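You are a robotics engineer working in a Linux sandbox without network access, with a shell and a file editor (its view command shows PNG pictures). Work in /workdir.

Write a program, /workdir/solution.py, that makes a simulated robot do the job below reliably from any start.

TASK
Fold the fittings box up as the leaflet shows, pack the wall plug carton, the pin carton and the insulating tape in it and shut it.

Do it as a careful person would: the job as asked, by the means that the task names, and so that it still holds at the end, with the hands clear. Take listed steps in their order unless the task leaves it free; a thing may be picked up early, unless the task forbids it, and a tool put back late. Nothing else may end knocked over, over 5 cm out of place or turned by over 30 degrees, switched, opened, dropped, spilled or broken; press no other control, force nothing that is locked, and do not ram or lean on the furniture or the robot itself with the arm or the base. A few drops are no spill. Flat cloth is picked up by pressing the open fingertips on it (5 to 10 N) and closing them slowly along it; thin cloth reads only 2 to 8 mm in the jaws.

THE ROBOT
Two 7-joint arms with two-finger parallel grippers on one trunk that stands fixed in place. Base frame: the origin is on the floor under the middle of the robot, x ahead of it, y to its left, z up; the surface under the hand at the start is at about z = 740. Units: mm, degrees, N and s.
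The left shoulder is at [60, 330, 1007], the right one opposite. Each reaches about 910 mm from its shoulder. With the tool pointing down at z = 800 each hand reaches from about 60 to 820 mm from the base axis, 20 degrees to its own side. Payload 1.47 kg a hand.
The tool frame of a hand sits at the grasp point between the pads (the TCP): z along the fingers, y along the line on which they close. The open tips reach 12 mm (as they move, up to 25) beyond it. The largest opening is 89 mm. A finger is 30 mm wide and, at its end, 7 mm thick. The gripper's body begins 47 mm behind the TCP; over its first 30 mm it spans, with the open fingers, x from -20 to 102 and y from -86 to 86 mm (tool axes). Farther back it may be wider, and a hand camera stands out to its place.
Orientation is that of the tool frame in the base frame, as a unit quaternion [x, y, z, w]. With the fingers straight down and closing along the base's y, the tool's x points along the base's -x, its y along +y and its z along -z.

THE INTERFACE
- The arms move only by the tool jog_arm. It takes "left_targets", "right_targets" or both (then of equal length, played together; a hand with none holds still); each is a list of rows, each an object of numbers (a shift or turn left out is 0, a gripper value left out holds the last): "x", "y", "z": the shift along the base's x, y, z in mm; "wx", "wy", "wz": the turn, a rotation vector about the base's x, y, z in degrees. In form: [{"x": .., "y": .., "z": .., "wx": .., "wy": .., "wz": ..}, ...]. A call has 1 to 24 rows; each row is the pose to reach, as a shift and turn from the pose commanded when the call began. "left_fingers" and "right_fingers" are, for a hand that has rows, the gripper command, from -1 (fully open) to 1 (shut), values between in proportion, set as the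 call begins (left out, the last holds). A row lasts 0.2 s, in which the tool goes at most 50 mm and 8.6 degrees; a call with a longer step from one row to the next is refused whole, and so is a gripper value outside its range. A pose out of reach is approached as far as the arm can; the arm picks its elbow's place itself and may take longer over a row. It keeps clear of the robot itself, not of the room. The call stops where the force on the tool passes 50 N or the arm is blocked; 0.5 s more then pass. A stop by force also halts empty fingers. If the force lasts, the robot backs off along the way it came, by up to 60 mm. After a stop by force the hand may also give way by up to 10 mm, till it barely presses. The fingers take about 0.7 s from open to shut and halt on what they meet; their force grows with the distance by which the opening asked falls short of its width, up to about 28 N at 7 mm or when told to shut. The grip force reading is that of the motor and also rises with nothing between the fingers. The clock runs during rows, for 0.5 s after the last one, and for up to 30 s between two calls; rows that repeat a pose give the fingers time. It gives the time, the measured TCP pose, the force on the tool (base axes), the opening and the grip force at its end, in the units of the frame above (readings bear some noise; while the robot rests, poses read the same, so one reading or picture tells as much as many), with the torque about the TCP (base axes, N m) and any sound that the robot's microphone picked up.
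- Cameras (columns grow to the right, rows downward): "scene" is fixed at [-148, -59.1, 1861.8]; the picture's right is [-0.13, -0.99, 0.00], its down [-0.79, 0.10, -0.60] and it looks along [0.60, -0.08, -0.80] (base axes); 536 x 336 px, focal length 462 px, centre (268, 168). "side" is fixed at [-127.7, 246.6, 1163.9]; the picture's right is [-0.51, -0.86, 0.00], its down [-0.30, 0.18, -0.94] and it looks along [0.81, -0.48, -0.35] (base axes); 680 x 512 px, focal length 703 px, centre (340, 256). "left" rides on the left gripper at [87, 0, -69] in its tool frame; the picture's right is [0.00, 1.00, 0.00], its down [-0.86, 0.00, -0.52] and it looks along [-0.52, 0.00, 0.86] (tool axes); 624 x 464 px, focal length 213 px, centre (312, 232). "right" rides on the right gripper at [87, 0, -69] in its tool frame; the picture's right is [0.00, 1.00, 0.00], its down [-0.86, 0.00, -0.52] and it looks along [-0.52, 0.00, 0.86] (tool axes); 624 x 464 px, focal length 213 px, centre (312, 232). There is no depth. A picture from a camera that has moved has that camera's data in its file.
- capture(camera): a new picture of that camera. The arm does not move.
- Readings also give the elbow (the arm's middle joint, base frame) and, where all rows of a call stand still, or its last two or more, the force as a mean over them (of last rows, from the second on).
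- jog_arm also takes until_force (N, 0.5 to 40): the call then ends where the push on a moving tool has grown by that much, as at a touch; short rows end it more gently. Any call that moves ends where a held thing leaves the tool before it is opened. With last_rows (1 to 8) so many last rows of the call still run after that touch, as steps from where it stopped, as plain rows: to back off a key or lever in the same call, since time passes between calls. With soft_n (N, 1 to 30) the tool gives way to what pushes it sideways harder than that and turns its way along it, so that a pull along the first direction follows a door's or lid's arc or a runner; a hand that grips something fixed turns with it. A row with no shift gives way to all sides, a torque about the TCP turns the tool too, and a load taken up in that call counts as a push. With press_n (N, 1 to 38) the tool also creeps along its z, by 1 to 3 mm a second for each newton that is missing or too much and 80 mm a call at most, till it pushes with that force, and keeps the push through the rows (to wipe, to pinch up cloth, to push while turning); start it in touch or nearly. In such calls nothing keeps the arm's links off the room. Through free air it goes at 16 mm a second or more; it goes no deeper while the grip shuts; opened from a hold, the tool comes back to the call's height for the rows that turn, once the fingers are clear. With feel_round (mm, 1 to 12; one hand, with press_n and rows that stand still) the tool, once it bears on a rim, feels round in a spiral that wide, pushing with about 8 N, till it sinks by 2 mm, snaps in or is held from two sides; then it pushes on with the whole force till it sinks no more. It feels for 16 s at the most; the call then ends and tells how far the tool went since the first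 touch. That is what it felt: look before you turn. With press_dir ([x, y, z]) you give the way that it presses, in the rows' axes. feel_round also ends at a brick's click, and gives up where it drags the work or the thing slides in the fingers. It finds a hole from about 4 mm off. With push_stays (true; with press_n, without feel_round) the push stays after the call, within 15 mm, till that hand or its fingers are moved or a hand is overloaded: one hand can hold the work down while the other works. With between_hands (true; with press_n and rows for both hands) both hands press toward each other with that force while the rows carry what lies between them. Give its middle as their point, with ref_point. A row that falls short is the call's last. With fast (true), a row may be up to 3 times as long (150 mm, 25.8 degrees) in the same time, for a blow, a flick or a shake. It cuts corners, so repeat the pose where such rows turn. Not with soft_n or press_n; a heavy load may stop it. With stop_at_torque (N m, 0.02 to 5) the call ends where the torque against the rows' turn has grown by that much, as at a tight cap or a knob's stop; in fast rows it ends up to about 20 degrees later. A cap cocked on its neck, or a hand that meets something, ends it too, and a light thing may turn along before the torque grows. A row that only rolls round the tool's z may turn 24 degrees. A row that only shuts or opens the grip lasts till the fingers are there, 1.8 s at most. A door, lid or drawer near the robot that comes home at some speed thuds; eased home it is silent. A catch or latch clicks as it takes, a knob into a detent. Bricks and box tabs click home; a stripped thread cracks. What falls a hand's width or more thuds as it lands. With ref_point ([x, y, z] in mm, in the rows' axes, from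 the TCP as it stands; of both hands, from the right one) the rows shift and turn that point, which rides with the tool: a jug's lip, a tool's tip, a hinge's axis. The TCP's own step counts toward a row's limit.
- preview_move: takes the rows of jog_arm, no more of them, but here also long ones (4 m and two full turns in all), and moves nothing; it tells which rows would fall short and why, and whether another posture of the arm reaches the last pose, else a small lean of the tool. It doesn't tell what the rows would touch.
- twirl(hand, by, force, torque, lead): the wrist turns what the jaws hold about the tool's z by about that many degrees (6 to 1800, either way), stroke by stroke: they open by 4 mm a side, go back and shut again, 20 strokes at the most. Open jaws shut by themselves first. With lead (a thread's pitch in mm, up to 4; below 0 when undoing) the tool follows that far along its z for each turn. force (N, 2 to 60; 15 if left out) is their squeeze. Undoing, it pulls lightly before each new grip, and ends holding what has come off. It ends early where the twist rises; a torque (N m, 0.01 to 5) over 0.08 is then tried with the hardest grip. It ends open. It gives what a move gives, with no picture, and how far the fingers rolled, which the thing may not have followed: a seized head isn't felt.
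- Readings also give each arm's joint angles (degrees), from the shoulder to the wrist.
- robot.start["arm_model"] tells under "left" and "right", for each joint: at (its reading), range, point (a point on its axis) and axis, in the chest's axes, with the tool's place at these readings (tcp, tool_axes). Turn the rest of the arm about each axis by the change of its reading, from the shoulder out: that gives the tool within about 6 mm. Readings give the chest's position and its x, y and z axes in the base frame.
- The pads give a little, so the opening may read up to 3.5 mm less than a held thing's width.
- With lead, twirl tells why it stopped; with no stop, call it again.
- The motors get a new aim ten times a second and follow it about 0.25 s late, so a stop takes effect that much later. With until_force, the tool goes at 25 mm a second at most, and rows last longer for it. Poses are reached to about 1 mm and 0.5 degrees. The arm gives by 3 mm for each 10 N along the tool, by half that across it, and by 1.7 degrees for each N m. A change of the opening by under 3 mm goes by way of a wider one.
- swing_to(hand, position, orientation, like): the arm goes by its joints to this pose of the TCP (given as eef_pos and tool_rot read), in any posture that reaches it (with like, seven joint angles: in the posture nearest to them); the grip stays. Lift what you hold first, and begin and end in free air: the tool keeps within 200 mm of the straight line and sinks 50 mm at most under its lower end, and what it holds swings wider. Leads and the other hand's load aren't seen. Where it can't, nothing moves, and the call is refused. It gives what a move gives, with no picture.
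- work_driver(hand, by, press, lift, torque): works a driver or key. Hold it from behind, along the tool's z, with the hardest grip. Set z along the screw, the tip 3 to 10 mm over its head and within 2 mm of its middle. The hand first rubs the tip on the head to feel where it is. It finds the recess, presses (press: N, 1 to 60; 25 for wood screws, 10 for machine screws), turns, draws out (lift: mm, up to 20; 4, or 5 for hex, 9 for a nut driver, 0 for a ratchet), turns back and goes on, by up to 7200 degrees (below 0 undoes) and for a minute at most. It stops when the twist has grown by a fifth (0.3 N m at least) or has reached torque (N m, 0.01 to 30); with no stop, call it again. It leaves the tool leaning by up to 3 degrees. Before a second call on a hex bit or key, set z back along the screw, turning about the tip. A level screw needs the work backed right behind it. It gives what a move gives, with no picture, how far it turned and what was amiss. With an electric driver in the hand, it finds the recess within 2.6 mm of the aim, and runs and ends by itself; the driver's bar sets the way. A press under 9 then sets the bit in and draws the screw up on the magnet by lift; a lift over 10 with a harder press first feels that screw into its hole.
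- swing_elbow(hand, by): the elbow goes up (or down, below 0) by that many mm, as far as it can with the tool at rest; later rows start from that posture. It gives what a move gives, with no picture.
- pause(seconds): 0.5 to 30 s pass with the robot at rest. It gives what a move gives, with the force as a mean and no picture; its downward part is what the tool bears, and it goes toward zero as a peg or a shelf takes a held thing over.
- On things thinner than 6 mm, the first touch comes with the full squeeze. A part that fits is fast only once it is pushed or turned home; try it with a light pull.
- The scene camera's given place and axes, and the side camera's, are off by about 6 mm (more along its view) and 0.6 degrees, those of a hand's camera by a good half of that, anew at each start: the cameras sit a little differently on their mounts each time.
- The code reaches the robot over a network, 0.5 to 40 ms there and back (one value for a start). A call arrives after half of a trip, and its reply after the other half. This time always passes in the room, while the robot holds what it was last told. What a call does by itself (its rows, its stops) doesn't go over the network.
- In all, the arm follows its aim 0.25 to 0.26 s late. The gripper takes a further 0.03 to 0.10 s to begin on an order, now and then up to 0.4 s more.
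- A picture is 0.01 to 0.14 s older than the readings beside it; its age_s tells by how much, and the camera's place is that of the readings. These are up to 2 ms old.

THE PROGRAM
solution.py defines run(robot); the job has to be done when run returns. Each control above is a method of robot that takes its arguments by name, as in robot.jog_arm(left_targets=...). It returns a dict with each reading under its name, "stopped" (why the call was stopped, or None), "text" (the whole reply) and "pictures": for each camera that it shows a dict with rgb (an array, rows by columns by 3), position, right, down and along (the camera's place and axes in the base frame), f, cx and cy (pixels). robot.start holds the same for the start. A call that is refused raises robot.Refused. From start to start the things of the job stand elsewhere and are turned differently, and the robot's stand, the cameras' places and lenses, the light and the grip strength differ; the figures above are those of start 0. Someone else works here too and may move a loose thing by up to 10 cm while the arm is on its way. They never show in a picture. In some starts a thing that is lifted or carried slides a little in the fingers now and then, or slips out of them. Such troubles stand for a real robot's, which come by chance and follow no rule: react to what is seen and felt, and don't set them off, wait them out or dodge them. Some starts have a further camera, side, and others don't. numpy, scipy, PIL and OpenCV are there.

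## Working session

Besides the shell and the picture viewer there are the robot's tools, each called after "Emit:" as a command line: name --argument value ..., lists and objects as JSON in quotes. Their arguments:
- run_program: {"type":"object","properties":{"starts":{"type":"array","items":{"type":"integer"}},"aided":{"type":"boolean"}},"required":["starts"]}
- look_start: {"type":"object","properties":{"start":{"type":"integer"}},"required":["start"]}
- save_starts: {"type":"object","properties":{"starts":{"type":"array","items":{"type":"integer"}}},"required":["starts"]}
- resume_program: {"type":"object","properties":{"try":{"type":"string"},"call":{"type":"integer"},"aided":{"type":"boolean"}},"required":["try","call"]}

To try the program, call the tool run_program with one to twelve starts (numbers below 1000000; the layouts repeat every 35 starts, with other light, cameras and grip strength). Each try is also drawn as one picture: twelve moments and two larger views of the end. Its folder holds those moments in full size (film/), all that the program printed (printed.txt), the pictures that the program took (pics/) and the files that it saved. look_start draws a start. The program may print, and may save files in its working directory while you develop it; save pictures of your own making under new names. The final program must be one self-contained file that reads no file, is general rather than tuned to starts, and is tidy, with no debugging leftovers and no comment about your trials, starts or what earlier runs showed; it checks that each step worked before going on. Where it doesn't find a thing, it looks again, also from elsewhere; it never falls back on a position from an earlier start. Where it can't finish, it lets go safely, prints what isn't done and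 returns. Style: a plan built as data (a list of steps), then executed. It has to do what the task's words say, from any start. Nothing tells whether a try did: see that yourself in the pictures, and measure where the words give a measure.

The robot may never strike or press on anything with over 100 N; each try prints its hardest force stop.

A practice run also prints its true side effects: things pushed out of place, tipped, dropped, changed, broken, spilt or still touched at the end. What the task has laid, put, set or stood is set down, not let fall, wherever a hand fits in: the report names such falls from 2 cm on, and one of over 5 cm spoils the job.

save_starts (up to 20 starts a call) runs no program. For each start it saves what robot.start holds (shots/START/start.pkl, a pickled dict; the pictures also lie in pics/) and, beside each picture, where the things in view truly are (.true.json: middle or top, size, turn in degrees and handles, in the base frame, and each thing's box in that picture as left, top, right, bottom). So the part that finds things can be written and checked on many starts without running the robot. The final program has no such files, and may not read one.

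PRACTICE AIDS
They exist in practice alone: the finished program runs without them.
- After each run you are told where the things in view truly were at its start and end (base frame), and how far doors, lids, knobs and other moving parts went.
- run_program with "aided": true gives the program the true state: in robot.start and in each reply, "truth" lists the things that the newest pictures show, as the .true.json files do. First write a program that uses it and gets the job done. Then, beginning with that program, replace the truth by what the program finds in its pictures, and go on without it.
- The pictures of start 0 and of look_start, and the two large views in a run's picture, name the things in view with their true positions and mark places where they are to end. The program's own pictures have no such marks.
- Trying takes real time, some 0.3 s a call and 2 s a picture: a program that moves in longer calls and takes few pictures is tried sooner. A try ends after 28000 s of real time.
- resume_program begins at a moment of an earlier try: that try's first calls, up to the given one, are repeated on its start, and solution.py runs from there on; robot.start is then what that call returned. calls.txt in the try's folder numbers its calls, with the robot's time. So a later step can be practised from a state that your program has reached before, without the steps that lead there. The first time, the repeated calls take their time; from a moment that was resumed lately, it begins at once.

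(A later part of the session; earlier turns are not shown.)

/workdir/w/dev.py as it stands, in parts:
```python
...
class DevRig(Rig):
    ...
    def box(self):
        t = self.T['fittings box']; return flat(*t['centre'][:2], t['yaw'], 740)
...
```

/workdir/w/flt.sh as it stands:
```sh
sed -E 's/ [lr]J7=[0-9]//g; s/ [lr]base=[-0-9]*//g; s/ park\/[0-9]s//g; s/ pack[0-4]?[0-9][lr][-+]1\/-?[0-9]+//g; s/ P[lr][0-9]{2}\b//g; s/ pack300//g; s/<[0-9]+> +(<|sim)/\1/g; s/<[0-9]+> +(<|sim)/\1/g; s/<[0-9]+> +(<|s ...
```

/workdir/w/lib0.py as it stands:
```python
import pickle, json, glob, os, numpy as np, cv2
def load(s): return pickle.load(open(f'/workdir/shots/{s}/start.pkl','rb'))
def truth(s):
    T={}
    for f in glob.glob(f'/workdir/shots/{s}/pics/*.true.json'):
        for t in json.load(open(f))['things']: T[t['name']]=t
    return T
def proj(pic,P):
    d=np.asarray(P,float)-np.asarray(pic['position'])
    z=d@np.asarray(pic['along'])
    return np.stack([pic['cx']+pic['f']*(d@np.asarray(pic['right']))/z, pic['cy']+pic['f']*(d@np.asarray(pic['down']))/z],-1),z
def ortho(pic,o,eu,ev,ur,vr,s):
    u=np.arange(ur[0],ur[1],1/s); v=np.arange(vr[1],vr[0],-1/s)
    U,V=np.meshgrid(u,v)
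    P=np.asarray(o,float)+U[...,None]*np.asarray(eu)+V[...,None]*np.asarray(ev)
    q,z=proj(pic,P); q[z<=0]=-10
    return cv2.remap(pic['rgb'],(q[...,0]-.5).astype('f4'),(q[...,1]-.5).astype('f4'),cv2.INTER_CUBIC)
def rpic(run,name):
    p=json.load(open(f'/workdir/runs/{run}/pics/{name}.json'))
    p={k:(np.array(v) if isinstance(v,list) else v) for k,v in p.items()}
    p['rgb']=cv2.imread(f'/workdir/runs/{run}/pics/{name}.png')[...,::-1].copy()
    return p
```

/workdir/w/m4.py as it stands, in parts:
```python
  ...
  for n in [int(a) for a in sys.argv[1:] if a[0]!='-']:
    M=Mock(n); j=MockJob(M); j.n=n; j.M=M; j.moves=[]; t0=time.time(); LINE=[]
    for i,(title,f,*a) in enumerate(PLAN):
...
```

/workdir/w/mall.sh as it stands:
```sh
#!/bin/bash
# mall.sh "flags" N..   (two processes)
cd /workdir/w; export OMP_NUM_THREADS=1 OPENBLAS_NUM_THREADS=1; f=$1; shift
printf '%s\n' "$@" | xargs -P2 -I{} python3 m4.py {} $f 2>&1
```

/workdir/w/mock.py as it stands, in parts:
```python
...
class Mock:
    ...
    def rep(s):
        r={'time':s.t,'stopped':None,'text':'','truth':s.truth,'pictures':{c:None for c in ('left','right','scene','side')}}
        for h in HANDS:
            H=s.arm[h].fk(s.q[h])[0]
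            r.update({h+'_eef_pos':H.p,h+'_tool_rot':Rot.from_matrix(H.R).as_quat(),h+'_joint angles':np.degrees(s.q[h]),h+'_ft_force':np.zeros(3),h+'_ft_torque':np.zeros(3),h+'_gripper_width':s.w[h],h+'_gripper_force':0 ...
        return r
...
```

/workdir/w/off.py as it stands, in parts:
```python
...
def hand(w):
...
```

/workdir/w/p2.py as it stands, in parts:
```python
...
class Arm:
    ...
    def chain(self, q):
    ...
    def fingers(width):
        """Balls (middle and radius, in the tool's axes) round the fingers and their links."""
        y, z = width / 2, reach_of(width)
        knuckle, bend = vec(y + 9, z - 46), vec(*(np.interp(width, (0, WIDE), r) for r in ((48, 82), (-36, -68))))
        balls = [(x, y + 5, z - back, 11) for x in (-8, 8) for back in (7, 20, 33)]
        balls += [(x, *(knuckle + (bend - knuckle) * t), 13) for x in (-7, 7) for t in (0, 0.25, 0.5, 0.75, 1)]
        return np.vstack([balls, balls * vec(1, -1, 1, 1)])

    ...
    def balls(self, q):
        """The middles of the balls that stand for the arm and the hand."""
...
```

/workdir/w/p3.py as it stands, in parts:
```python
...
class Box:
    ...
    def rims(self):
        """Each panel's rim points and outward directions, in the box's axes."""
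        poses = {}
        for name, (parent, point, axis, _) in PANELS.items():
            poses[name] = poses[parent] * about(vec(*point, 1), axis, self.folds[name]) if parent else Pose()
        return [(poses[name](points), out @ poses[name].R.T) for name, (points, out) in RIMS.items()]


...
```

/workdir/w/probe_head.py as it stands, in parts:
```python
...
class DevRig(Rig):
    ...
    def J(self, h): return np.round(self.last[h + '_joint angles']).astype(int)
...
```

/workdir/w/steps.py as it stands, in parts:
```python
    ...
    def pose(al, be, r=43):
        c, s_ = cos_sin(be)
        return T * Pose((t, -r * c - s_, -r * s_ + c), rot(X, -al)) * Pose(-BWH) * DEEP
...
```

```bash
cd /workdir; for r in 079_start3013 079_start2103 077_start2061; do echo == $r; awk '/^== (9|1[0-9]|2[01]) /{p=1} p' runs/$r/log.txt | grep -E "^==|see" | sed 's/  */ /g' | sed -E 's/ (L|R)(BE|FE|OW|IW|WT)=[-0-9?]+//g' | cut -c1-170; done; grep -E "^(10[3-9]|11[0-3]|1[5-7][0-9]) " runs/079_start3013/full.txt | sed 's/  */ /g' | sed -E 's/ (L|R)(BE|FE|OW|IW|WT)=[-0-9?]+//g' | cut -c1-200 | head -70
```

```text
== 079_start3013
== 9 hold the walls by the left ears [87] t=177 real=293 BW=81 FW=90 | [1 1 1] 0 tilt 0
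== 10 fold the right ears in [96] t=196 real=327 BW=91 FW=90 L=-12 | [ 1 -4 2] 0 tilt 1
 see [101] found 0.81 moved [ 0.6 -5.6] 0.2 fw 90 bw 87 lid -6 : BW=91 FW=89 L=-12 | [1 1 2] 0 tilt 1
 see [111] found 0.81 moved [-0.7 -0.4] -0.2 fw 89 bw 88 lid -7 : BW=91 FW=89 L=-13 | [0 1 1] 0 tilt 0
== 11 roll the right wall [111] t=228 real=373 BW=91 FW=89 L=-13 | [0 1 1] 0 tilt 0
 see [116] found 0.83 moved [0.3 0. ] 0.2 fw 86 bw 88 lid -7 : BW=91 FW=89 L=-13 | [0 1 1] 0 tilt 0
== 12 hold the right wall [135] t=259 real=423 BW=91? FW=89? L=-13? | [1 1 1] 0 tilt 0
== 13 roll the left wall [140] t=265 real=432 BW=91 FW=89 L=-12 | [1 1 1] 0 tilt 0
 see [145] found 0.75 moved [ 0.2 -0.5] -0.5 fw 79 bw 87 lid -5 : BW=91 FW=89 L=-12 | [1 2 1] 1 tilt 0
== 14 set the tray down [164] t=290 real=468 BW=91? FW=89? L=-12? | [0 2 2] 1 tilt 0
 see [171] found 0.82 moved [ 0.5 -0.3] 0.3 fw 88 bw 85 lid -3 : BW=91? FW=88? L=-12? | [1 1 1] 1 tilt 0
== 15 pack the wall plug carton [171] t=298 real=478 BW=91? FW=88? L=-12? | [1 1 1] 1 tilt 0
 shift [181] wall seen 0 true 1 dz 0 tilt 0
 shift [196] wall seen 1 true 0 dz 0 tilt 0
 see [199] found 0.92 moved [ 0. -0.4] 0.2 fw 86 bw 85 lid 0 : BW=91 FW=88 L=-12 | [1 2 1] 0 tilt 0
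 shift [199] wall seen 3 true 2 dz 0 tilt 0
 see [207] found 0.97 moved [0.5 1.3] 0.0 fw 87 bw 89 lid -5 : BW=91 FW=88 L=-12 | [0 1 1] 0 tilt 0
== 16 pack the pin carton [208] t=363 real=541 BW=91 FW=88 L=-12 | [0 1 1] 0 tilt 0
 shift [230] pin seen 0 true 0 dz 0 tilt 0
 see [233] found 0.90 moved [-2.4 0.8] -0.5 fw 86 bw 89 lid 0 : BW=91 FW=88 L=-12 | [3 1 1] 1 tilt 0
 shift [233] pin seen 0 true 0 dz 0 tilt 0
 see [241] found 0.94 moved [1. 0.2] 0.5 fw 87 bw 89 lid -5 : BW=91 FW=88 L=-12 | [1 2 1] 0 tilt 0
== 17 pack the insulating tape [242] t=416 real=585 BW=91? FW=88? L=-12? | [1 2 1] 0 tilt 0
 shift [251] insu seen 0 true -1 dz 0 tilt 0
 see [254] found 0.94 moved [0.6 0.1] -0.1 fw 86 bw 86 lid 0 : BW=91 FW=88 L=-12 | [0 1 1] 1 tilt 0
 shift [254] insu seen -1 true -0 dz 2 tilt 0
 see [262] found 0.99 moved [0.1 0.5] 0.2 fw 87 bw 89 lid -5 : BW=91 FW=88 L=-12 | [0 1 1] 0 tilt 0
== 18 fold the right wing in [263] t=449 real=611 BW=91 FW=88 L=-12 | [0 1 1] 0 tilt 0
 see [270] found 0.86 moved [-0.8 -0.7] -0.3 fw 88 bw 89 lid -8 : BW=91 FW=88? L=-12 | [1 2 1] 1 tilt 0
 see [279] found 0.81 moved [-0. 4.8] -0.1 fw 86 bw 91 lid -4 : BW=91 FW=88? L=-5 RLG=94 | [1 0 1] -0 tilt 0
== 19 fold the left wing in [282] t=482 real=641 BW=91? FW=88? L=-8 RLG=94 | [1 0 1] -0 tilt 0
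 see [289] found 0.88 moved [-1. -1.] 0.0 fw 88 bw 88 lid -4 : BW=91 FW=88? L=-8 RLG=94 | [2 1 1] -0 tilt 0
 see [298] found 0.90 moved [1. 4.5] -0.1 fw 87 bw 89 lid -1 : BW=91 FW=88? LLG=92 L=-4 RLG=94 | [1 0 1] -0 tilt 0
== 20 fold the tuck [298] t=514 real=673 BW=91 FW=88? LLG=92 L=-4 RLG=94 | [1 0 1] -0 tilt 0
== 21 shut the lid [309] t=541 real=706 BW=91 FW=88? LLG=92 L=-8 RLG=94 TF=61 | [0 1 1] 1 tilt 0
 see [320] found 0.95 moved [ 0.6 -1.6] -0.0 fw 86 bw 90 lid 87 : BW=92 FW=87? LLG=92 L=91 RLG=94 TF=88? | [0 1 1] -0 tilt 0
== 22 take the hands away [320] t=564 real=727 BW=92 FW=87? LLG=92 L=91 RLG=94 TF=88? | [0 1 1] -0 tilt 0
== 079_start2103
== 9 hold the walls by the left ears [87] t=178 real=300 BW=81 FW=90 | [1 1 1] 0 tilt 0
== 10 fold the right ears in [96] t=195 real=330 BW=91 FW=90 L=-13 | [ 2 -6 2] 0 tilt 1
 see [101] found 0.75 moved [ 2.2 -6.3] 0.8 fw 89 bw 86 lid -7 : BW=91 FW=90 L=-13 | [-1 0 2] -0 tilt 1
 see [111] found 0.72 moved [-0.2 -1.2] -0.5 fw 90 bw 86 lid -6 : BW=90 FW=89 L=-13 | [-1 0 1] 0 tilt 0
== 11 roll the right wall [111] t=228 real=377 BW=90 FW=89 L=-13 | [-1 0 1] 0 tilt 0
 see [116] found 0.75 moved [ 0.3 -0.2] -0.2 fw 89 bw 86 lid -6 : BW=90 FW=89 L=-13 | [-1 1 1] 0 tilt 0
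== 12 hold the right wall [135] t=259 real=428 BW=90? FW=88? L=-13? | [-1 1 1] 0 tilt 0
== 13 roll the left wall [140] t=265 real=437 BW=89 FW=88 L=-7 | [0 2 1] 0 tilt 0
 see [145] found 0.69 moved [-0.2 1. ] 0.0 fw 80 bw 87 lid -4 : BW=89 FW=88 L=-7 | [0 1 1] 0 tilt 0
== 14 set the tray down [164] t=291 real=480 BW=89? FW=88? L=-7? | [0 0 1] 0 tilt 0
 see [171] found 0.81 moved [ 0.4 -1.2] 0.0 fw 87 bw 87 lid -4 : BW=89? FW=87? L=-7? | [0 0 1] -0 tilt 0
== 15 pack the wall plug carton [171] t=299 real=489 BW=89? FW=87? L=-7? | [0 0 1] -0 tilt 0
 shift [181] wall seen 1 true -0 dz 0 tilt 0
 shift [196] wall seen 0 true -1 dz 0 tilt 0
 see [199] found 0.90 moved [-1. -1.1] 0.2 fw 86 bw 88 lid 0 : BW=89 FW=87 L=-7 | [1 1 1] -0 tilt 0
 shift [199] wall seen 0 true -1 dz 0 tilt 0
 see [207] found 0.93 moved [0.7 0.7] 0.1 fw 87 bw 88 lid -4 : BW=89 FW=87 L=-7 | [1 1 1] -0 tilt 0
== 16 pack the pin carton [208] t=360 real=549 BW=89 FW=87 L=-7 | [1 1 1] -0 tilt 0
 shift [217] pin seen 0 true 3 dz 0 tilt 0
 see [220] found 0.81 moved [0.5 1.3] -0.3 fw 86 bw 88 lid 0 : BW=89 FW=87 L=-7 | [ 0 -1 1] 0 tilt 0
 shift [220] pin seen 0 true 4 dz 2 tilt 0
 see [228] found 0.94 moved [1.5 0.1] 0.4 fw 87 bw 86 lid -2 : BW=89 FW=87 L=-6 | [-1 -1 1] -0 tilt 0
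== 17 pack the insulating tape [229] t=394 real=578 BW=89? FW=87? L=-6? | [-1 -1 1] -0 tilt 0
 shift [238] insu seen 1 true -1 dz 0 tilt 0
 see [241] found 1.00 moved [-2.5 -1.3] 0.1 fw 86 bw 88 lid 0 : BW=89 FW=87 L=-6 | [1 1 1] -0 tilt 0
 shift [241] insu seen 1 true -1 dz -2 tilt 0
 see [249] found 0.91 moved [ 0.6 -0. ] -0.2 fw 87 bw 88 lid -3 : BW=89 FW=87 L=-6 | [1 1 1] -0 tilt 0
== 18 fold the right wing in [250] t=428 real=605 BW=89 FW=87 L=-6 | [1 1 1] -0 tilt 0
 see [257] found 0.88 moved [-0.2 -0.3] -0.0 fw 89 bw 86 lid -4 : BW=89 FW=87? L=-6 | [1 1 1] -0 tilt 0
 see [266] found 0.85 moved [0.8 1.6] 0.0 fw 88 bw 88 lid -2 : BW=89 FW=87? RLG=96 | [ 1 -1 1] -0 tilt 0
== 19 fold the left wing in [269] t=462 real=637 BW=89? FW=87? L=-4 RLG=96 | [ 1 -1 1] -0 tilt 0
 see [276] found 0.86 moved [ 0.7 -0.9] 0.9 fw 88 bw 87 lid -2 : BW=89 FW=87? L=-4 RLG=96 | [0 0 1] -1 tilt 0
 see [285] found 0.88 moved [1. 1.3] 1.1 fw 86 bw 88 lid -1 : BW=89 FW=87? LLG=99 RLG=96 | [-1 -1 1] -1 tilt 0
== 20 fold the tuck [285] t=494 real=669 BW=89 FW=87? LLG=99 RLG=96 | [-1 -1 1] -1 tilt 0
== 21 shut the lid [296] t=521 real=700 BW=89 FW=87? LLG=99 L=-3 RLG=96 TF=62 | [0 1 1] 1 tilt 0
 see [307] found 0.90 moved [0.4 4. ] 0.4 fw 87 bw 90 lid 79 : BW=92 FW=87? LLG=98 L=91 RLG=96 TF=88? | [-1 -1 1] -1 tilt 0
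== 22 take the hands away [307] t=544 real=720 BW=92 FW=87? LLG=98 L=91 RLG=96 TF=88? | [-1 -1 1] -1 tilt 0
== 077_start2061
== 9 hold the walls by the left ears [88] t=170 real=289 BW=80 FW=90 | [1 0 1] 0 tilt 0
== 10 fold the right ears in [97] t=188 real=327 BW=91 FW=90 L=-12 | [ 1 -5 2] 0 tilt 1
 see [102] found 0.84 moved [ 1.7 -5.5] 0.1 fw 91 bw 87 lid -5 : BW=91 FW=90 L=-12 | [0 1 2] -0 tilt 1
 see [112] found 0.80 moved [-1.8 0.2] -0.1 fw 90 bw 87 lid -5 : BW=91 FW=89 L=-12 | [1 0 2] -0 tilt 1
== 11 roll the right wall [112] t=217 real=386 BW=91 FW=89 L=-12 | [1 0 2] -0 tilt 1
 see [117] found 0.79 moved [-0.2 -0.2] -0.1 fw 86 bw 87 lid -5 : BW=91 FW=89 L=-12 | [2 0 2] 0 tilt 1
== 12 hold the right wall [136] t=243 real=439 BW=91? FW=89? L=-12? | [1 1 1] 0 tilt 0
== 13 roll the left wall [141] t=249 real=451 BW=88 FW=89 | [0 2 1] 0 tilt 0
 see [146] found 0.79 moved [-0. 1.7] 0.2 fw 85 bw 89 lid -1 : BW=88 FW=89 | [0 0 1] -0 tilt 0
== 14 set the tray down [167] t=276 real=498 BW=88? FW=89? | [0 0 1] -0 tilt 0
 see [174] found 0.90 moved [ 0. -0.] 0.3 fw 88 bw 86 lid 1 : BW=88? FW=88? | [0 1 1] -0 tilt 0
== 15 pack the wall plug carton [174] t=282 real=509 BW=88? FW=88? | [0 1 1] -0 tilt 0
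 shift [184] wall seen 1 true 1 dz 0 tilt 0
 shift [199] wall seen 0 true -0 dz 0 tilt 0
 see [202] found 0.88 moved [ 2.8 -0.8] -0.1 fw 86 bw 87 lid 0 : BW=88 FW=88 | [-3 2 1] -0 tilt 0
 shift [202] wall seen 3 true -0 dz -5 tilt 2
 see [210] found 0.93 moved [-2.3 0.6] 0.3 fw 87 bw 87 lid -0 : BW=88 FW=88 | [0 2 1] -0 tilt 0
== 16 pack the pin carton [211] t=350 real=588 BW=88 FW=88 | [0 2 1] -0 tilt 0
 shift [233] pin seen 0 true -3 dz 0 tilt 0
 shift [249] pin seen 0 true -2 dz 0 tilt 0
 shift [264] pin seen 2 true 1 dz 0 tilt 0
 shift [280] pin seen 4 true 2 dz -0 tilt 0
 see [283] found 0.99 moved [-0.2 2.3] -0.1 fw 86 bw 86 lid 0 : BW=88 FW=88 | [ 1 -1 1] -0 tilt 0
 shift [283] pin seen 0 true 2 dz 0 tilt 0
 see [291] found 0.92 moved [-1.5 -0. ] -0.2 fw 88 bw 87 lid 0 : BW=88 FW=88 | [1 0 1] -0 tilt 0
== 17 pack the insulating tape [292] t=492 real=740 BW=88 FW=88 | [1 0 1] -0 tilt 0
 shift [301] insu seen -1 true -0 dz 0 tilt 0
 see [304] found 0.95 moved [ 2.6 -1.7] 0.3 fw 86 bw 87 lid 0 : BW=88 FW=88 | [-2 1 1] -0 tilt 0
 shift [304] insu seen 2 true -1 dz -0 tilt 0
 see [312] found 0.94 moved [-2.2 0. ] -0.0 fw 87 bw 88 lid -0 : BW=88 FW=88 | [1 1 1] -0 tilt 0
== 18 fold the right wing in [313] t=524 real=771 BW=88 FW=88 | [1 1 1] -0 tilt 0
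 see [320] found 0.85 moved [-2.2 2.8] -0.3 fw 87 bw 88 lid -0 : BW=88 FW=88? | [ 3 -1 1] -0 tilt 0
 see [329] found 0.85 moved [1.3 1.1] 0.8 fw 88 bw 89 lid -3 : BW=88 FW=88? RLG=96 | [1 0 1] -1 tilt 0
== 19 fold the left wing in [332] t=557 real=815 BW=88? FW=88? RLG=96 | [1 0 1] -1 tilt 0
 see [339] found 0.86 moved [ 0.4 -0.4] -0.2 fw 89 bw 86 lid 0 : BW=88 FW=88? RLG=96 | [1 0 1] -1 tilt 0
 see [348] found 0.83 moved [1. 1.] 0.9 fw 88 bw 87 lid -1 : BW=88 FW=88? LLG=95 RLG=96 | [1 0 1] -1 tilt 0
== 20 fold the tuck [348] t=588 real=856 BW=88 FW=88? LLG=95 RLG=96 | [1 0 1] -1 tilt 0
== 21 shut the lid [359] t=614 real=896 BW=88 FW=88? LLG=95 RLG=96 TF=62 | [ 0 -1 1] 0 tilt 0
 see [370] found 0.92 moved [0.6 2.1] -0.2 fw 88 bw 89 lid 82 : BW=92 FW=87? LLG=95 L=91 RLG=96 TF=88? | [ 0 -1 1] -0 tilt 0
== 22 take the hands away [370] t=636 real=919 BW=92 FW=87? LLG=95 L=91 RLG=96 TF=88? | [ 0 -1 1] -0 tilt 0
103 pause 213 BW=91 FW=89? L=-12? | [2 3 2] 1 tilt 1 l: [536. 101. 773.] F[ 0. -0. 4.] w2.6 [ 149 -53 -115 111 -59 58 -118] r: [553. -44. 772.] F[-1. 0. -0.] w0.0 [-31 51 57 119 92 11 112]
104 jog_arm 215 BW=91 FW=89 L=-12? | [1 2 1] 0 tilt 0 l: [536. 101. 773.] F[1. 0. 3.] w2.0 [ 149 -53 -115 111 -59 58 -118] r: [ 538. -151. 789.] F[0. 0. 0.] w0.0 [-45 38 53 130 74 26 125]
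105 jog_arm 220 BW=91 FW=89 L=-12? | [0 1 1] -1 tilt 0 l: [536. 101. 773.] F[-0. 1. 4.] w2.0 [ 149 -53 -115 111 -59 58 -119] r: [503. -47. 771.] F[ 0. -0. -0.] w0.0 [-22 37 47 126 55 21 145]
106 pause 224 BW=91 FW=89 L=-12? | [0 1 1] -1 tilt 0 l: [536. 101. 773.] F[-0. 1. 4.] w2.0 [ 149 -53 -115 111 -59 58 -119] r: [503. -48. 771.] F[0. 0. 0.] w0.0 [-22 37 47 126 55 21 145]
107 jog_arm 226 BW=91 FW=89 L=-12? | [0 1 1] 0 tilt 0 l: [536. 101. 773.] F[-0. 1. 5.] w2.0 [ 149 -53 -115 111 -59 58 -118] r: [ 496. -148. 785.] F[ 0. -0. -0.] w0.0 [-36 28 45 132 52 33 140]
108 jog_arm 227 BW=91 FW=89 L=-13 | [0 1 1] 0 tilt 0 l: [536. 101. 773.] F[1. 0. 4.] w2.0 [ 149 -53 -115 111 -59 58 -118] r: [ 543. -187. 865.] F[ 0. 0. -0.] w0.0 [-42 24 44 123 47 50 147]
109 pause 228 BW=91 FW=89 L=-13 | [0 1 1] 0 tilt 0 l: [536. 101. 773.] F[-0. 0. 4.] w2.0 [ 149 -53 -115 111 -59 58 -118] r: [ 543. -187. 864.] F[ 0. 0. -0.] w0.0 [-42 24 44 123 47 50 147]
112 swing_to 235 BW=91 FW=89 L=-13 | [0 1 1] 0 tilt 0 l: [536. 101. 773.] F[-1. -0. 4.] w2.0 [ 149 -53 -115 111 -59 58 -118] r: [ 522. -211. 865.] F[-0. 0. -1.] w0.0 [ -81 82 84 127 -41 48 -155]
113 jog_arm 236 BW=91 FW=89 L=-13 | [0 1 1] 0 tilt 0 l: [536. 101. 773.] F[-0. 0. 4.] w2.0 [ 149 -53 -115 111 -59 58 -118] r: [ 522. -210. 865.] F[-0. 0. -0.] w0.0 [ -81 82 84 127 -41 48 -155]
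150 jog_arm 274 BW=91? FW=89? L=-12? | [0 2 2] 1 tilt 0 l: [531. 176. 808.] F[0. 0. 0.] w40.1 [ 109 -80 -102 124 -48 45 -152] r: [526. -56. 785.] F[-1. 0. -0.] w6.5 [ -23 50 62 108 -54 58 -115]
151 jog_arm 276 BW=91? FW=89? L=-12? | [0 1 1] 1 tilt 0 l: [531. 144. 808.] F[0. 0. 0.] w40.1 [ 113 -79 -103 124 -49 42 -148] r: [526. -56. 785.] F[-0. -1. 0.] w6.5 [ -23 50 62 108 -54 58 -114]
152 jog_arm 277 BW=91? FW=89? L=-12? | [1 2 1] -0 tilt 0 l: [530. 111. 803.] F[1. 2. 2.] w40.5 [ 118 -79 -104 123 -51 38 -144] r: [527. -57. 785.] F[-1. -2. -0.] w6.5 [ -23 50 62 108 -54 58 -114]
153 jog_arm 279 BW=91? FW=89? L=-12? | [0 2 1] -0 tilt 0 l: [529. 87. 791.] F[-0. -1. 1.] w40.0 [ 150 -52 -113 110 -57 60 -118] r: [526. -55. 786.] F[ 1. 1. -1.] w6.5 [ -22 50 62 108 -54 58 -114]
154 jog_arm 280 BW=91? FW=89? L=-12? | [-1 2 2] 1 tilt 0 l: [529. 94. 792.] F[ 1. -3. 0.] w25.6 [ 148 -51 -112 111 -57 60 -119] r: [526. -55. 786.] F[-0. 1. 0.] w6.5 [ -23 50 62 108 -54 58 -115]
155 jog_arm 281 BW=91? FW=89? L=-12? | [0 2 1] 1 tilt 0 l: [529. 94. 777.] F[-0. -0. -0.] w25.0 [ 149 -53 -114 111 -58 58 -118] r: [526. -56. 786.] F[0. 1. 1.] w6.5 [ -23 50 62 108 -54 58 -114]
156 jog_arm 282 BW=91? FW=89? L=-12? | [0 2 1] 1 tilt 0 l: [529. 96. 776.] F[ 0. -1. 3.] w19.2 [ 149 -53 -114 112 -58 58 -118] r: [526. -55. 786.] F[ 0. 2. -0.] w6.5 [ -23 50 62 108 -54 58 -114]
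157 jog_arm 283 BW=91? FW=89? L=-12? | [0 2 2] 1 tilt 0 l: [529. 96. 775.] F[ 0. -1. 1.] w20.0 [ 149 -53 -114 112 -59 58 -118] r: [526. -55. 786.] F[ 0. 1. -0.] w6.5 [ -23 50 62 108 -54 58 -115]
158 jog_arm 284 BW=91? FW=89? L=-12? | [0 2 1] 1 tilt 0 l: [529. 102. 776.] F[-1. -0. 0.] w6.6 [ 148 -52 -114 112 -59 58 -118] r: [526. -56. 786.] F[-0. 0. -0.] w6.5 [ -23 50 62 108 -54 58 -114]
159 jog_arm 285 BW=91? FW=89? L=-12? | [0 2 1] 1 tilt 0 l: [529. 102. 776.] F[ 0. -0. 0.] w6.6 [ 148 -52 -114 112 -59 58 -118] r: [526. -56. 786.] F[ 0. 0. -0.] w6.5 [ -23 50 62 108 -54 58 -114]
160 jog_arm 286 BW=91? FW=89? L=-12? | [0 2 1] 1 tilt 0 l: [529. 102. 776.] F[ 0. -0. 0.] w20.4 [ 148 -52 -114 112 -59 58 -118] r: [526. -56. 786.] F[ 0. 0. -0.] w6.5 [ -23 50 62 108 -54 58 -115]
161 jog_arm 287 BW=91? FW=89? L=-12? | [0 2 1] 1 tilt 0 l: [530. 103. 834.] F[-0. 1. 0.] w20.4 [ 145 -48 -107 111 -52 63 -122] r: [526. -56. 786.] F[ 0. -0. 0.] w6.5 [ -23 50 62 108 -54 58 -115]
162 jog_arm 288 BW=91? FW=89? L=-12? | [0 2 1] 1 tilt 0 l: [529. 102. 826.] F[ 0. -0. -1.] w0.3 [ 145 -48 -108 112 -53 62 -121] r: [526. -56. 786.] F[-0. -0. 0.] w6.5 [ -23 50 62 108 -54 58 -115]
163 jog_arm 290 BW=91? FW=89? L=-12? | [0 2 1] -0 tilt 0 l: [530. 100. 818.] F[-5. 4. 16.] w0.3 [ 146 -49 -109 111 -54 62 -120] r: [527. -56. 785.] F[ 1. -2. 0.] w6.5 [ -23 50 62 108 -54 58 -114]
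164 jog_arm 290 BW=91? FW=89? L=-12? | [0 2 2] 1 tilt 0 l: [530. 101. 830.] F[1. 1. 0.] w0.3 [ 145 -48 -108 111 -53 63 -121] r: [526. -55. 786.] F[1. 0. 0.] w6.5 [ -23 50 62 108 -53 58 -115]
165 jog_arm 292 BW=91 FW=88 L=-12 | [0 2 2] 1 tilt 0 l: [521. 253. 930.] F[ 0. 0. -0.] w0.3 [ 109 -42 -85 118 -45 72 -139] r: [526. -56. 786.] F[ 1. -0. -1.] w6.5 [ -23 50 62 108 -53 58 -115]
166 jog_arm 293 BW=91 FW=88 L=-12 | [29 9 1] 5 tilt 0 l: [522. 253. 929.] F[-0. -1. 0.] w0.3 [ 110 -42 -86 118 -44 72 -139] r: [540. -84. 786.] F[ 1. -0. -0.] w6.5 [ -26 50 63 108 -54 58 -122]
167 jog_arm 294 BW=91 FW=88 L=-12 | [1 1 1] 1 tilt 0 l: [522. 253. 929.] F[ 0. -0. -0.] w0.3 [ 110 -42 -86 118 -44 72 -139] r: [540. -84. 786.] F[ 0. -0. -0.] w18.4 [ -26 50 63 108 -54 58 -123]
168 jog_arm 297 BW=91? FW=88? L=-12? | [1 1 1] 1 tilt 0 l: [522. 253. 929.] F[-0. 0. 1.] w0.3 [ 110 -42 -86 118 -44 72 -139] r: [ 538. -233. 932.] F[1. 0. 1.] w18.4 [ -63 38 89 114 -41 71 -143]
169 pause 298 BW=91? FW=88? L=-12? | [1 1 1] 1 tilt 0 l: [522. 253. 929.] F[-0. 0. -0.] w0.3 [ 110 -42 -86 118 -44 72 -139] r: [ 538. -233. 932.] F[ 0. -0. 0.] w18.4 [ -63 38 89 114 -41 71 -143]
172 swing_to 301 BW=91? FW=88? L=-12? | [1 1 1] 1 tilt 0 l: [ 390. 410. 1030.] F[-0. 0. -0.] w0.3 [ -8 -27 -5 132 -2 75 -11] r: [ 538. -233. 932.] F[ 1. 0. -0.] w18.4 [ -63 38 89 114 -41 71 -143]
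173 swing_to 305 BW=91? FW=88? L=-12? | [1 1 1] 1 tilt 0 l: [ 390. 410. 1030.] F[-0. 0. -1.] w0.3 [ -8 -27 -5 132 -2 75 -11] r: [ 390. -411. 1030.] F[-0. 0. 0.] w18.4 [-62 -36 37 131 21 80 -34]
174 swing_to 312 BW=91? FW=88? L=-12? | [1 1 1] 1 tilt 0 l: [738. 320. 980.] F[ 0. 0. -1.] w0.3 [-1 23 1 94 2 38 -4] r: [ 390. -410. 1030.] F[ 0. 0. -0.] w18.4 [-62 -36 37 131 21 80 -34]
175 jog_arm 314 BW=91? FW=88? L=-12? | [1 1 1] 1 tilt 0 l: [737. 320. 871.] F[-0. -1. 0.] w88.7 [ -1 31 2 100 2 23 -5] r: [ 390. -410. 1030.] F[ 1. -1. 0.] w18.4 [-62 -36 37 131 21 80 -34]
176 pause 315 BW=91? FW=88? L=-12? | [1 1 1] 1 tilt 0 l: [737. 320. 871.] F[ 0. -0. -0.] w88.7 [ -1 31 2 100 2 23 -5] r: [ 390. -410. 1030.] F[ 0. 0. -0.] w18.4 [-62 -36 37 131 21 80 -34]
178 jog_arm 316 BW=91? FW=88? L=-12? | [1 1 1] 1 tilt 0 l: [763. 319. 801.] F[-0. 0. -0.] w88.7 [-2 43 3 93 2 19 -8] r: [ 390. -410. 1030.] F[ 0. -0. -0.] w18.4 [-62 -36 37 131 21 80 -34]
179 jog_arm 318 BW=91? FW=88? L=-12? | [1 1 1] 1 tilt 0 l: [763. 320. 765.] F[0. 0. 0.] w88.7 [-2 47 3 93 2 16 -8] r: [ 390. -410. 1030.] F[ 0. 0. -0.] w18.4 [-62 -36 37 131 21 80 -34]
```

```bash
cd /workdir; f(){ sed 's/  */ /g' | sed -E 's/ (L|R)(BE|FE|OW|IW|WT)=[-0-9?]+//g' | cut -c1-200; }; grep -E "^(8[4-9]|9[0-6]) " runs/079_start3013/full.txt | f; echo; grep -E "^(8[6-9]|9[0-7]) " runs/077_start2061/full.txt | f; echo;  grep -E "^(10[1-9]|11[0-2]) " runs/079_start2120/full.txt | f; cat w/mock.py
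```

```text
84 jog_arm 176 BW=81 FW=90 | [2 0 1] 0 tilt 0 l: [558. 231. 866.] F[-0. -1. -0.] w0.0 [-18 22 12 115 52 64 140] r: [485. -26. 793.] F[-0. 0. 4.] w2.1 [ 56 52 -46 88 -121 -60 -100]
85 pause 177 BW=81 FW=90 | [2 0 1] 0 tilt 0 l: [559. 231. 866.] F[-0. 0. 0.] w0.0 [-18 22 12 115 52 64 140] r: [485. -26. 793.] F[-1. -0. 4.] w2.1 [ 56 52 -46 88 -121 -60 -100]
88 swing_to 185 BW=81 FW=90 | [1 1 1] 0 tilt 0 l: [529. 100. 855.] F[0. 0. 0.] w0.0 [ 139 -24 -109 134 -96 34 -77] r: [485. -26. 793.] F[-1. -0. 3.] w2.1 [ 56 52 -46 88 -121 -60 -100]
89 jog_arm 186 BW=80 FW=90 | [1 1 1] 0 tilt 0 l: [529. 101. 825.] F[ 0. -0. 0.] w23.9 [ 144 -30 -114 133 -103 38 -72] r: [485. -26. 793.] F[-0. -0. 4.] w2.1 [ 56 52 -46 88 -121 -60 -100]
90 jog_arm 187 BW=80 FW=90 | [1 1 1] 0 tilt 0 l: [530. 100. 775.] F[ 0. -0. 0.] w23.9 [ 150 -38 -121 132 -114 42 -65] r: [485. -26. 793.] F[-1. -0. 4.] w2.1 [ 56 52 -46 88 -121 -60 -100]
91 jog_arm 188 BW=80 FW=90 | [1 1 1] 0 tilt 0 l: [529. 100. 774.] F[0. 0. 0.] w1.9 [ 150 -38 -121 132 -114 42 -65] r: [485. -26. 793.] F[-0. -0. 4.] w2.1 [ 56 52 -46 88 -121 -60 -100]
92 jog_arm 191 BW=91 FW=90 | [1 0 1] 1 tilt 0 l: [539. 101. 772.] F[4. 1. 5.] w1.9 [ 149 -53 -115 111 -60 57 -118] r: [485. -26. 793.] F[-3. -2. 4.] w2.1 [ 56 52 -46 88 -121 -60 -100]
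93 jog_arm 193 BW=91 FW=90 | [ 1 -1 1] 1 tilt 0 l: [538. 101. 773.] F[2. 1. 7.] w1.9 [ 149 -53 -115 111 -59 57 -118] r: [484. -27. 794.] F[-0. -0. 0.] w24.7 [ 56 52 -46 88 -121 -60 -101]
94 jog_arm 194 BW=91 FW=90 L=-12 | [ 1 -2 1] 0 tilt 0 l: [538. 100. 773.] F[2. 1. 7.] w1.9 [ 149 -53 -115 111 -59 57 -118] r: [486. -26. 901.] F[-0. 0. -0.] w24.7 [ 58 46 -52 80 -128 -71 -91]
95 jog_arm 195 BW=91 FW=90 L=-12 | [ 1 -3 2] 0 tilt 1 l: [537. 100. 773.] F[1. 0. 2.] w1.9 [ 149 -53 -115 111 -59 58 -119] r: [486. -26. 900.] F[-0. 0. 1.] w24.7 [ 58 46 -52 80 -128 -71 -91]
96 jog_arm 196 BW=91 FW=90 L=-12 | [ 1 -4 2] 0 tilt 1 l: [536. 101. 773.] F[-0. 0. 3.] w1.9 [ 149 -53 -115 111 -59 58 -118] r: [ 423. -104. 939.] F[0. 0. 0.] w24.7 [ 69 26 -61 104 -139 -65 -97]

86 pause 170 BW=80 FW=90 | [1 1 1] 0 tilt 0 l: [448. 156. 865.] F[-0. -0. -0.] w0.0 [ -1 -3 9 149 81 46 137] r: [ 454. -113. 792.] F[-1. 0. 4.] w1.9 [ 67 18 -43 132 44 41 64]
89 swing_to 178 BW=80 FW=90 | [1 0 1] 0 tilt 0 l: [459. 21. 855.] F[-0. 0. 0.] w0.0 [ -56 -41 104 136 11 19 -117] r: [ 454. -113. 792.] F[-0. -0. 4.] w1.9 [ 67 18 -43 132 44 40 64]
90 jog_arm 179 BW=80 FW=90 | [1 0 1] 0 tilt 0 l: [459. 21. 826.] F[ 0. 1. -0.] w24.2 [ -61 -43 110 136 12 15 -116] r: [ 454. -113. 792.] F[-1. -1. 4.] w1.9 [ 67 18 -43 132 44 40 64]
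91 jog_arm 180 BW=80 FW=90 | [1 0 1] 0 tilt 0 l: [460. 21. 775.] F[ 0. 1. -1.] w24.2 [ -69 -47 120 135 13 9 -113] r: [ 454. -113. 792.] F[-1. -1. 5.] w1.9 [ 67 18 -43 132 44 40 64]
92 jog_arm 181 BW=80 FW=90 | [1 0 1] 0 tilt 0 l: [459. 21. 775.] F[-0. -0. -0.] w2.3 [ -68 -47 120 135 13 9 -113] r: [ 454. -113. 792.] F[-0. -0. 4.] w1.9 [ 67 18 -43 132 44 40 64]
93 jog_arm 184 BW=91 FW=90 | [1 0 1] 0 tilt 0 l: [469. 24. 773.] F[4. 3. 6.] w2.3 [-109 -30 146 119 25 38 -144] r: [ 454. -114. 792.] F[-1. -1. 4.] w1.9 [ 67 18 -43 132 44 40 64]
94 jog_arm 186 BW=91 FW=90 | [ 2 -3 1] 0 tilt 0 l: [467. 23. 773.] F[2. 2. 7.] w2.3 [-109 -29 146 119 26 38 -144] r: [ 454. -114. 792.] F[-0. -0. 0.] w24.9 [ 67 18 -43 132 44 40 64]
95 jog_arm 187 BW=91 FW=90 L=-12 | [ 2 -3 1] 0 tilt 0 l: [467. 23. 773.] F[1. 1. 6.] w2.3 [-109 -29 146 119 26 38 -144] r: [ 454. -113. 902.] F[1. 0. 1.] w24.9 [ 72 0 -49 130 19 50 84]
96 jog_arm 187 BW=91 FW=90 L=-12 | [ 1 -5 2] 0 tilt 1 l: [465. 23. 773.] F[1. 1. 3.] w2.3 [-110 -29 146 119 26 39 -145] r: [ 454. -113. 902.] F[ 0. 0. -0.] w24.9 [ 72 0 -49 130 20 50 84]
97 jog_arm 188 BW=91 FW=90 L=-12 | [ 1 -5 2] 0 tilt 1 l: [465. 23. 773.] F[1. 1. 4.] w2.3 [-110 -29 146 119 26 39 -145] r: [ 418. -206. 940.] F[ 0. -0. -1.] w24.9 [ 62 -23 -48 138 -2 57 92]

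101 pause 221 BW=77 FW=90 | [ 1 -1 1] -0 tilt 0 l: [556. 234. 865.] F[-0. -0. -0.] w0.0 [-16 22 10 116 52 64 139] r: [485. -26. 792.] F[-0. -1. 4.] w1.9 [ 48 48 -34 86 -131 -55 -94]
104 swing_to 228 BW=77 FW=90 | [1 1 1] -0 tilt 0 l: [528. 103. 856.] F[ 0. 0. -0.] w0.0 [ 136 -27 -106 134 -97 37 -77] r: [485. -26. 792.] F[-1. -1. 5.] w1.9 [ 48 48 -34 86 -131 -55 -94]
105 jog_arm 229 BW=77 FW=90 | [1 1 1] -0 tilt 0 l: [527. 102. 825.] F[-0. -0. 1.] w24.2 [ 141 -32 -111 134 -104 40 -72] r: [485. -26. 792.] F[0. 1. 3.] w1.9 [ 48 48 -34 86 -131 -55 -94]
106 jog_arm 230 BW=77 FW=90 | [1 1 1] -0 tilt 0 l: [528. 101. 774.] F[-0. 0. 0.] w24.2 [ 148 -40 -119 132 -114 44 -65] r: [485. -26. 792.] F[0. 1. 4.] w1.9 [ 48 48 -34 86 -131 -55 -94]
107 jog_arm 231 BW=77 FW=90 | [1 1 1] -0 tilt 0 l: [528. 102. 774.] F[-0. 1. 0.] w1.8 [ 148 -40 -119 132 -114 44 -65] r: [485. -26. 792.] F[0. 0. 3.] w1.9 [ 48 48 -34 86 -131 -55 -94]
108 jog_arm 234 BW=88 FW=90 | [ 0 -1 1] 1 tilt 0 l: [538. 103. 772.] F[4. 3. 4.] w1.8 [ 148 -54 -114 111 -61 58 -117] r: [484. -26. 792.] F[-3. -2. 4.] w1.9 [ 48 48 -34 87 -131 -55 -95]
109 jog_arm 236 BW=88 FW=90 | [ 1 -3 1] 1 tilt 0 l: [536. 102. 773.] F[2. 2. 6.] w1.8 [ 148 -54 -114 111 -61 59 -117] r: [483. -26. 792.] F[-0. -0. 0.] w24.8 [ 48 48 -34 87 -131 -54 -95]
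110 jog_arm 237 BW=88 FW=90 L=-6 | [ 2 -3 1] -0 tilt 0 l: [536. 102. 773.] F[1. 1. 6.] w1.8 [ 148 -54 -114 111 -61 59 -117] r: [487. -28. 898.] F[ 0. 0. -0.] w24.8 [ 51 42 -39 79 -137 -66 -86]
111 jog_arm 238 BW=88 FW=90 L=-6 | [ 1 -6 2] -0 tilt 1 l: [535. 103. 773.] F[-1. -1. 2.] w1.8 [ 148 -54 -114 111 -60 59 -118] r: [488. -28. 898.] F[ 0. -0. -0.] w24.8 [ 50 42 -39 79 -137 -66 -86]
112 jog_arm 240 BW=88 FW=90 L=-6 | [ 0 -6 2] -0 tilt 1 l: [534. 103. 773.] F[-1. 0. 2.] w1.8 [ 148 -54 -114 111 -60 59 -118] r: [ 424. -104. 940.] F[-0. -1. -1.] w24.8 [ 56 20 -43 103 -147 -62 -89]
exec(open('/workdir/w/off.py').read())
import sys; sys.path.insert(0,'/workdir/w')
from lib0 import load, truth
Rot=Rotation
def fk(a,q):
    p,R,P,Ax=a.chain(q[None]); return Pose(p[0],R[0]),P[0],Ax[0]
Arm.fk=fk
def tab(s): return flat(480,322,-90,740) if s in (2,3,20,21) else flat(265,130,0,740) if s==13 else flat(261,0,-45,740)
def track(a,goal,q,iters=12):
    for _ in range(iters):
        now,P,Ax=a.fk(q); e=np.r_[(goal.p-now.p)/200,Rot.from_matrix(goal.R@now.R.T).as_rotvec()]
        if np.linalg.norm(e)<2e-3: break
        J=np.vstack([np.cross(Ax,now.p-P).T/200,Ax.T]); W=np.ones(7)
        for _ in range(3):
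            Jw=J*W; dq=W*(Jw.T@np.linalg.solve(Jw@Jw.T+0.001*np.eye(6),e)); dq*=min(1,0.15/(abs(dq).max()+1e-9))
            bad=((q+dq<a.limits[:,0])|(q+dq>a.limits[:,1]))&(W>0)
            if not bad.any(): break
            W[bad]=0
        q=np.clip(q+dq,a.limits[:,0],a.limits[:,1])
    return q,np.linalg.norm(e)*200
def spheres(a,q):
    H,P,Ax=a.fk(q); k=P[5]-Ax[4]*np.sign(Ax[4]@(P[5]-P[3]))*270
    L=[(P[1]+(P[3]-P[1])*t,55) for t in (0,.33,.66,1)]+[(k+(P[5]-k)*t,48) for t in (0,.25,.5,.75)]+[(P[5],70),(H(0,0,-247),55),(H(0,0,-190),45),(H(0,0,-140),48)]
    L+=[(H(0,y,z),32) for y in (-24,24) for z in (-75,-105)]+[(H(93,0,-84),28),(H(0,0,0),20),(H(0,-30,-38),22),(H(0,30,-38),22)]
    return np.array([l[0] for l in L]),np.array([l[1] for l in L])
def boxd(p,lo,hi): return np.linalg.norm(np.maximum(np.maximum(lo-p,p-hi),0),axis=1)
class Mock:
    class Refused(Exception): pass
    def __init__(s,n):
        st=load(n); s.T=tab(n); s.L=(135,383); s.arm={h:Arm(st['arm_model'][h],Pose((0,0,1007))) for h in HANDS}; s.q={h:np.radians(st[h+'_joint angles']) for h in HANDS}
        s.cmd={h:s.arm[h].fk(s.q[h])[0] for h in HANDS}; s.w={h:88.8 for h in HANDS}; s.truth=list(truth(n).values()); s.t=0; s.reset()
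        s.start=dict(s.rep(),arm_model=st['arm_model'],**{'chest position':[0,0,1007],'chest axes':np.eye(3)})
    def reset(s): s.worst={}
    def low(s,k,v): s.worst[k]=min(s.worst.get(k,1e9),v)
    def rep(s):
        r={'time':s.t,'stopped':None,'text':'','truth':s.truth,'pictures':{c:None for c in ('left','right','scene','side')}}
        for h in HANDS:
            H=s.arm[h].fk(s.q[h])[0]
            r.update({h+'_eef_pos':H.p,h+'_tool_rot':Rot.from_matrix(H.R).as_quat(),h+'_joint angles':np.degrees(s.q[h]),h+'_ft_force':np.zeros(3),h+'_ft_torque':np.zeros(3),h+'_gripper_width':s.w[h],h+'_gripper_force':0})
        return r
    def check(s,moved):
        sp={h:spheres(s.arm[h],s.q[h]) for h in HANDS}
        s.low('arms',(np.linalg.norm(sp['left'][0][:,None]-sp['right'][0],axis=2)-sp['left'][1][:,None]-sp['right'][1]).min())
        D=np.linalg.norm(sp['left'][0][:,None]-sp['right'][0],axis=2)-sp['left'][1][:,None]-sp['right'][1]; s.low('upper',min(D[:4].min(),D[:,:4].min()))
        for h in moved:
            a=s.arm[h]; m=np.degrees(np.minimum(s.q[h]-a.limits[:,0],a.limits[:,1]-s.q[h])); j=int(m.argmin())
            if m[j]<15: s.low(f'{h[0]}J{j+1}',m[j])
            p,r=sp[h]; t=s.T.inv()(p)
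            Lf=(Pose((0,s.L[1],0),rot(X,-27))).inv()(t)
            s.low(h[0]+'leaf',(boxd(Lf,A(s.L[0],0,0),A(s.L[0]+420,100,300))-r).min()); s.low(h[0]+'wall',(580-t[:,1]-r).min())
            s.low(h[0]+'tab',(boxd(t[:12],A(0,0,-800),A(1400,580,0))-r[:12]).min())
            s.low(h[0]+'base',min((boxd(p[5:],A(-150,-430,0),A(160,430,745))-r[5:]).min(),(np.linalg.norm(p[7:,:2]-a.points[0,:2],axis=1)-65-r[7:]).min()))
            s.low(h[0]+'reach',649-np.linalg.norm(p[8]-p[0]))
    def jog_arm(s,**k):
        hs=[h for h in HANDS if h+'_targets' in k]; c0=dict(s.cmd)
        for i in range(len(k[hs[0]+'_targets'])):
            for h in hs:
                r=k[h+'_targets'][i]; goal=Pose(c0[h].p+A(r['x'],r['y'],r['z']),Rot.from_rotvec(np.radians([r['wx'],r['wy'],r['wz']])).as_matrix()@c0[h].R)
                q0=s.q[h]; d,an=gap(goal,s.cmd[h])
                for t in (.5,1): s.q[h],e=track(s.arm[h],mix(s.cmd[h],goal,t),s.q[h])
                s.cmd[h]=goal
                if e>1.5: s.low(h[0]+'MISS',-e)
                s.low(h[0]+'dq',-np.degrees(abs(s.q[h]-q0)).max()*8/max(an,d/6,2))
            s.check(hs); s.t+=.2
        for h in hs:
            if h+'_fingers' in k: s.w[h]=(1-k[h+'_fingers'])*44.4
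        s.t+=.5; return s.rep()
    def swing_to(s,hand,position,orientation,like=None):
        goal=Pose(position,Rot.from_quat(orientation).as_matrix()); q1,e=track(s.arm[hand],goal,np.radians(like) if like is not None else s.q[hand],60); q0=s.q[hand]
        if e>1.5: s.low(hand[0]+'MISS',-e)
        for t in np.linspace(0,1,12):
            s.q[hand]=q0+(q1-q0)*t; s.check([hand]); s.low(hand[0]+'swingz',s.arm[hand].fk(s.q[hand])[0].p[2]-740)
        s.cmd[hand]=goal; s.t+=3; return s.rep()
    def pause(s,seconds): s.t+=seconds; return s.rep()
    def capture(s,camera): return s.rep()
    def report(s,tag):
        lim={'arms':25,'leaf':45,'wall':45,'tab':20,'base':30,'reach':25,'dq':-28,'swingz':150}
        print(f'{tag:10s} t={s.t:.0f}',{k:round(v) for k,v in s.worst.items() if v<lim.get(k,lim.get(k[1:],1e9))},*[np.round(np.degrees(s.q[h])).astype(int) for h in HANDS]); s.reset()
```

```bash
cd /workdir/w; python3 - <<'E'
s=open('mock.py').read()
s=s.replace("""        s.cmd[hand]=goal; s.t+=3; return s.rep()""","""        J=getattr(s,'job',None)
        if J and J.box and J.box.folds['back']:
            pts=np.vstack([J.box.pose(rim.mean(0)+(rim-rim.mean(0))*k) for rim,_ in J.box.rims() for k in (1,.66,.33)]); a=s.arm[hand]; Q=q0+(q1-q0)*np.linspace(0,1,41)[:,None]; B=a.balls(Q); P,R=a.chain(Q)[:2]; f=a.fingers(s.w[hand]); T=cKDTree(pts)
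            d=np.minimum((T.query(B)[0]-np.r_[[55]*4,a.RADII[4:]]).min(1),(T.query(P[:,None]+f[:,:3]@R.transpose(0,2,1))[0]-f[:,3]).min(1))
            if d.min()<40: OUT.append(f'SW{hand[0]}{d.min():.0f}@{d.argmin()/40:.1f}/dq{np.degrees(abs(q1-q0)).max():.0f}')
        s.cmd[hand]=goal; s.t+=3; return s.rep()""")
open('mock.py','w').write(s)
s=open('m4.py').read()
s=s.replace("j.n=n; j.M=M;","j.n=n; j.M=M; M.job=j;")
open('m4.py','w').write(s)
E
nproc; time ./mall.sh "" 3 20 13 2 21 0 1 4 5 6 7 8 | sh flt.sh
```

```text
2
#3 E 535,25,-91 W 535,25,-91 C 535,-5,-87 e360 [54, 25, 161] <4> park/10s [ins l0 w52 167,145>105,125] <5> Pr164 <9> SWl34@0.9/dq216 <10> Pr139 SWr4@0.2/dq243 <11> Pr110 SWr25@0.5/dq302 <15> [wal l25 w70 109,294>185,205] <16> pack146r+1/24 park/10s [pin r25 w36 631,238>645,85] <19> SWr32@0.9/dq235 sim 413 cpu 31
#13 E 362,205,-130 W 430,225,-62 C 388,205,-112 e300 [93, 64, 20] <2> park/12s [wal l0 w44 69,146>65,385] <4> park/19s [ins l25 w52 47,235>385,305] <9> Pl151 SWl7@0.8/dq183 <13> Pl137 <14> Pr132 SWr7@0.7/dq326 <16> park/11s [pin l55 w60 609,335>485,265] pack54l-1/43 lreach=5 <19> Pr308 SWr37@1.0/dq113 <20> rMISS=-21 <21> SWr25@0.3/dq97 upper=68 sim 430 cpu 51
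#20 E 535,25,-91 W 535,25,-91 C 535,-20,-87 e220 [53, 18, 165] <2> [wal l55 w44 133,292>485,185] park/81s [ins l25 w52 52,183>65,245] <5> Pr168 <9> SWl34@0.9/dq216 <10> Pr110 SWr-8@0.3/dq248 <18> SWl37@0.8/dq278 <19> SWr31@0.9/dq234 sim 404 cpu 95
#2 E 535,25,-91 W 535,25,-91 C 535,-5,-87 e280 [49, 25, 161] <4> [ins l25 w52 69,195>45,225] <5> Pr165 <9> SWl34@0.9/dq216 <10> Pr117 SWr-7@0.2/dq249 <15> [wal l42 w70 133,312>145,125] <16> park/13s [pin r25 w36 585,317>605,205] <18> SWl35@0.7/dq286 <19> SWr32@0.9/dq235 sim 414 cpu 36
#21 E 535,25,-91 W 535,25,-91 C 535,-5,-87 e300 [53, 25, 163] <2> [ins l25 w52 126,159>45,225] <5> Pr166 <9> SWl34@0.9/dq216 <10> Pr113 SWr-11@0.2/dq250 <15> pack95l-1/-41 [wal l25 w70 111,267>125,125] <16> park/23s [pin r25 w60 608,254>565,205] <18> SWl32@0.7/dq277 <19> SWr32@0.9/dq235 sim 421 cpu 47
#0 E 457,-110,-74 W 457,-110,-74 C 442,-95,-74 e440 [14, 24, 9] <2> park/10s [pin r55 w60 606,245>265,285] <4> [wal l0 w44 96,297>65,385] park/11s [ins l0 w52 149,203>45,465] <18> SWl36@0.7/dq277 <19> SWr29@0.9/dq233 sim 420 cpu 36
#4 E 472,-95,-74 W 472,-95,-74 C 472,-65,-74 e360 [20, 15, 11] <4> [wal l0 w44 88,300>65,385] [ins l0 w52 81,200>185,325] <9> Pl100 <16> [pin r55 w60 572,352>505,165] <19> SWr29@0.8/dq228 sim 419 cpu 30
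#1 E 473,-78,-74 W 473,-78,-74 C 488,-78,-74 e360 [21, 12, 10] <4> park/15s [ins l0 w52 115,277>85,345] park/13s [wal l0 w44 96,162>185,285] <9> Pl103 <15> edge16 <16> park/10s [pin r66 w36 581,254>505,105] edge22 edge22 <17> edge16 <18> SWl35@0.8/dq270 <19> SWr29@0.8/dq226 sim 415 cpu 47
#5 E 472,-80,-74 W 472,-80,-74 C 472,-50,-74 e340 [21, 15, 12] <2> park/11s [pin r42 w36 498,268>525,125] [ins l0 w52 100,155>85,365] <4> park/11s [wal l0 w44 86,271>205,305] <9> Pl101 <18> SWl34@0.7/dq277 <19> SWr29@0.8/dq229 sim 420 cpu 39
#6 E 472,-95,-74 W 472,-95,-74 C 487,-80,-74 e320 [20, 12, 11] <4> park/12s [ins l0 w52 67,172>165,305] <9> Pl103 <16> park/18s [pin r66 w60 606,184>525,85] <19> SWr29@0.8/dq226 sim 404 cpu 39
#7 E 473,-93,-74 W 473,-93,-74 C 473,-78,-74 e340 [20, 21, 12] <2> [wal l0 w44 161,298>65,365] [ins l0 w52 38,208>165,345] <16> park/11s [pin r42 w60 558,297>485,165] <18> SWl34@0.7/dq277 <19> SWr29@0.8/dq228 sim 419 cpu 32
#8 E 472,-94,-74 W 472,-94,-74 C 472,-64,-74 e400 [20, 15, 10] <2> [pin r66 w36 553,317>565,125] <4> park/11s [wal l0 w44 182,296>205,325] [ins l0 w52 56,270>65,365] <9> Pl103 <18> SWl34@0.7/dq277 <19> SWr29@0.8/dq228 sim 413 cpu 32
real	4m22.431s
user	8m19.435s
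sys	0m1.638s
```

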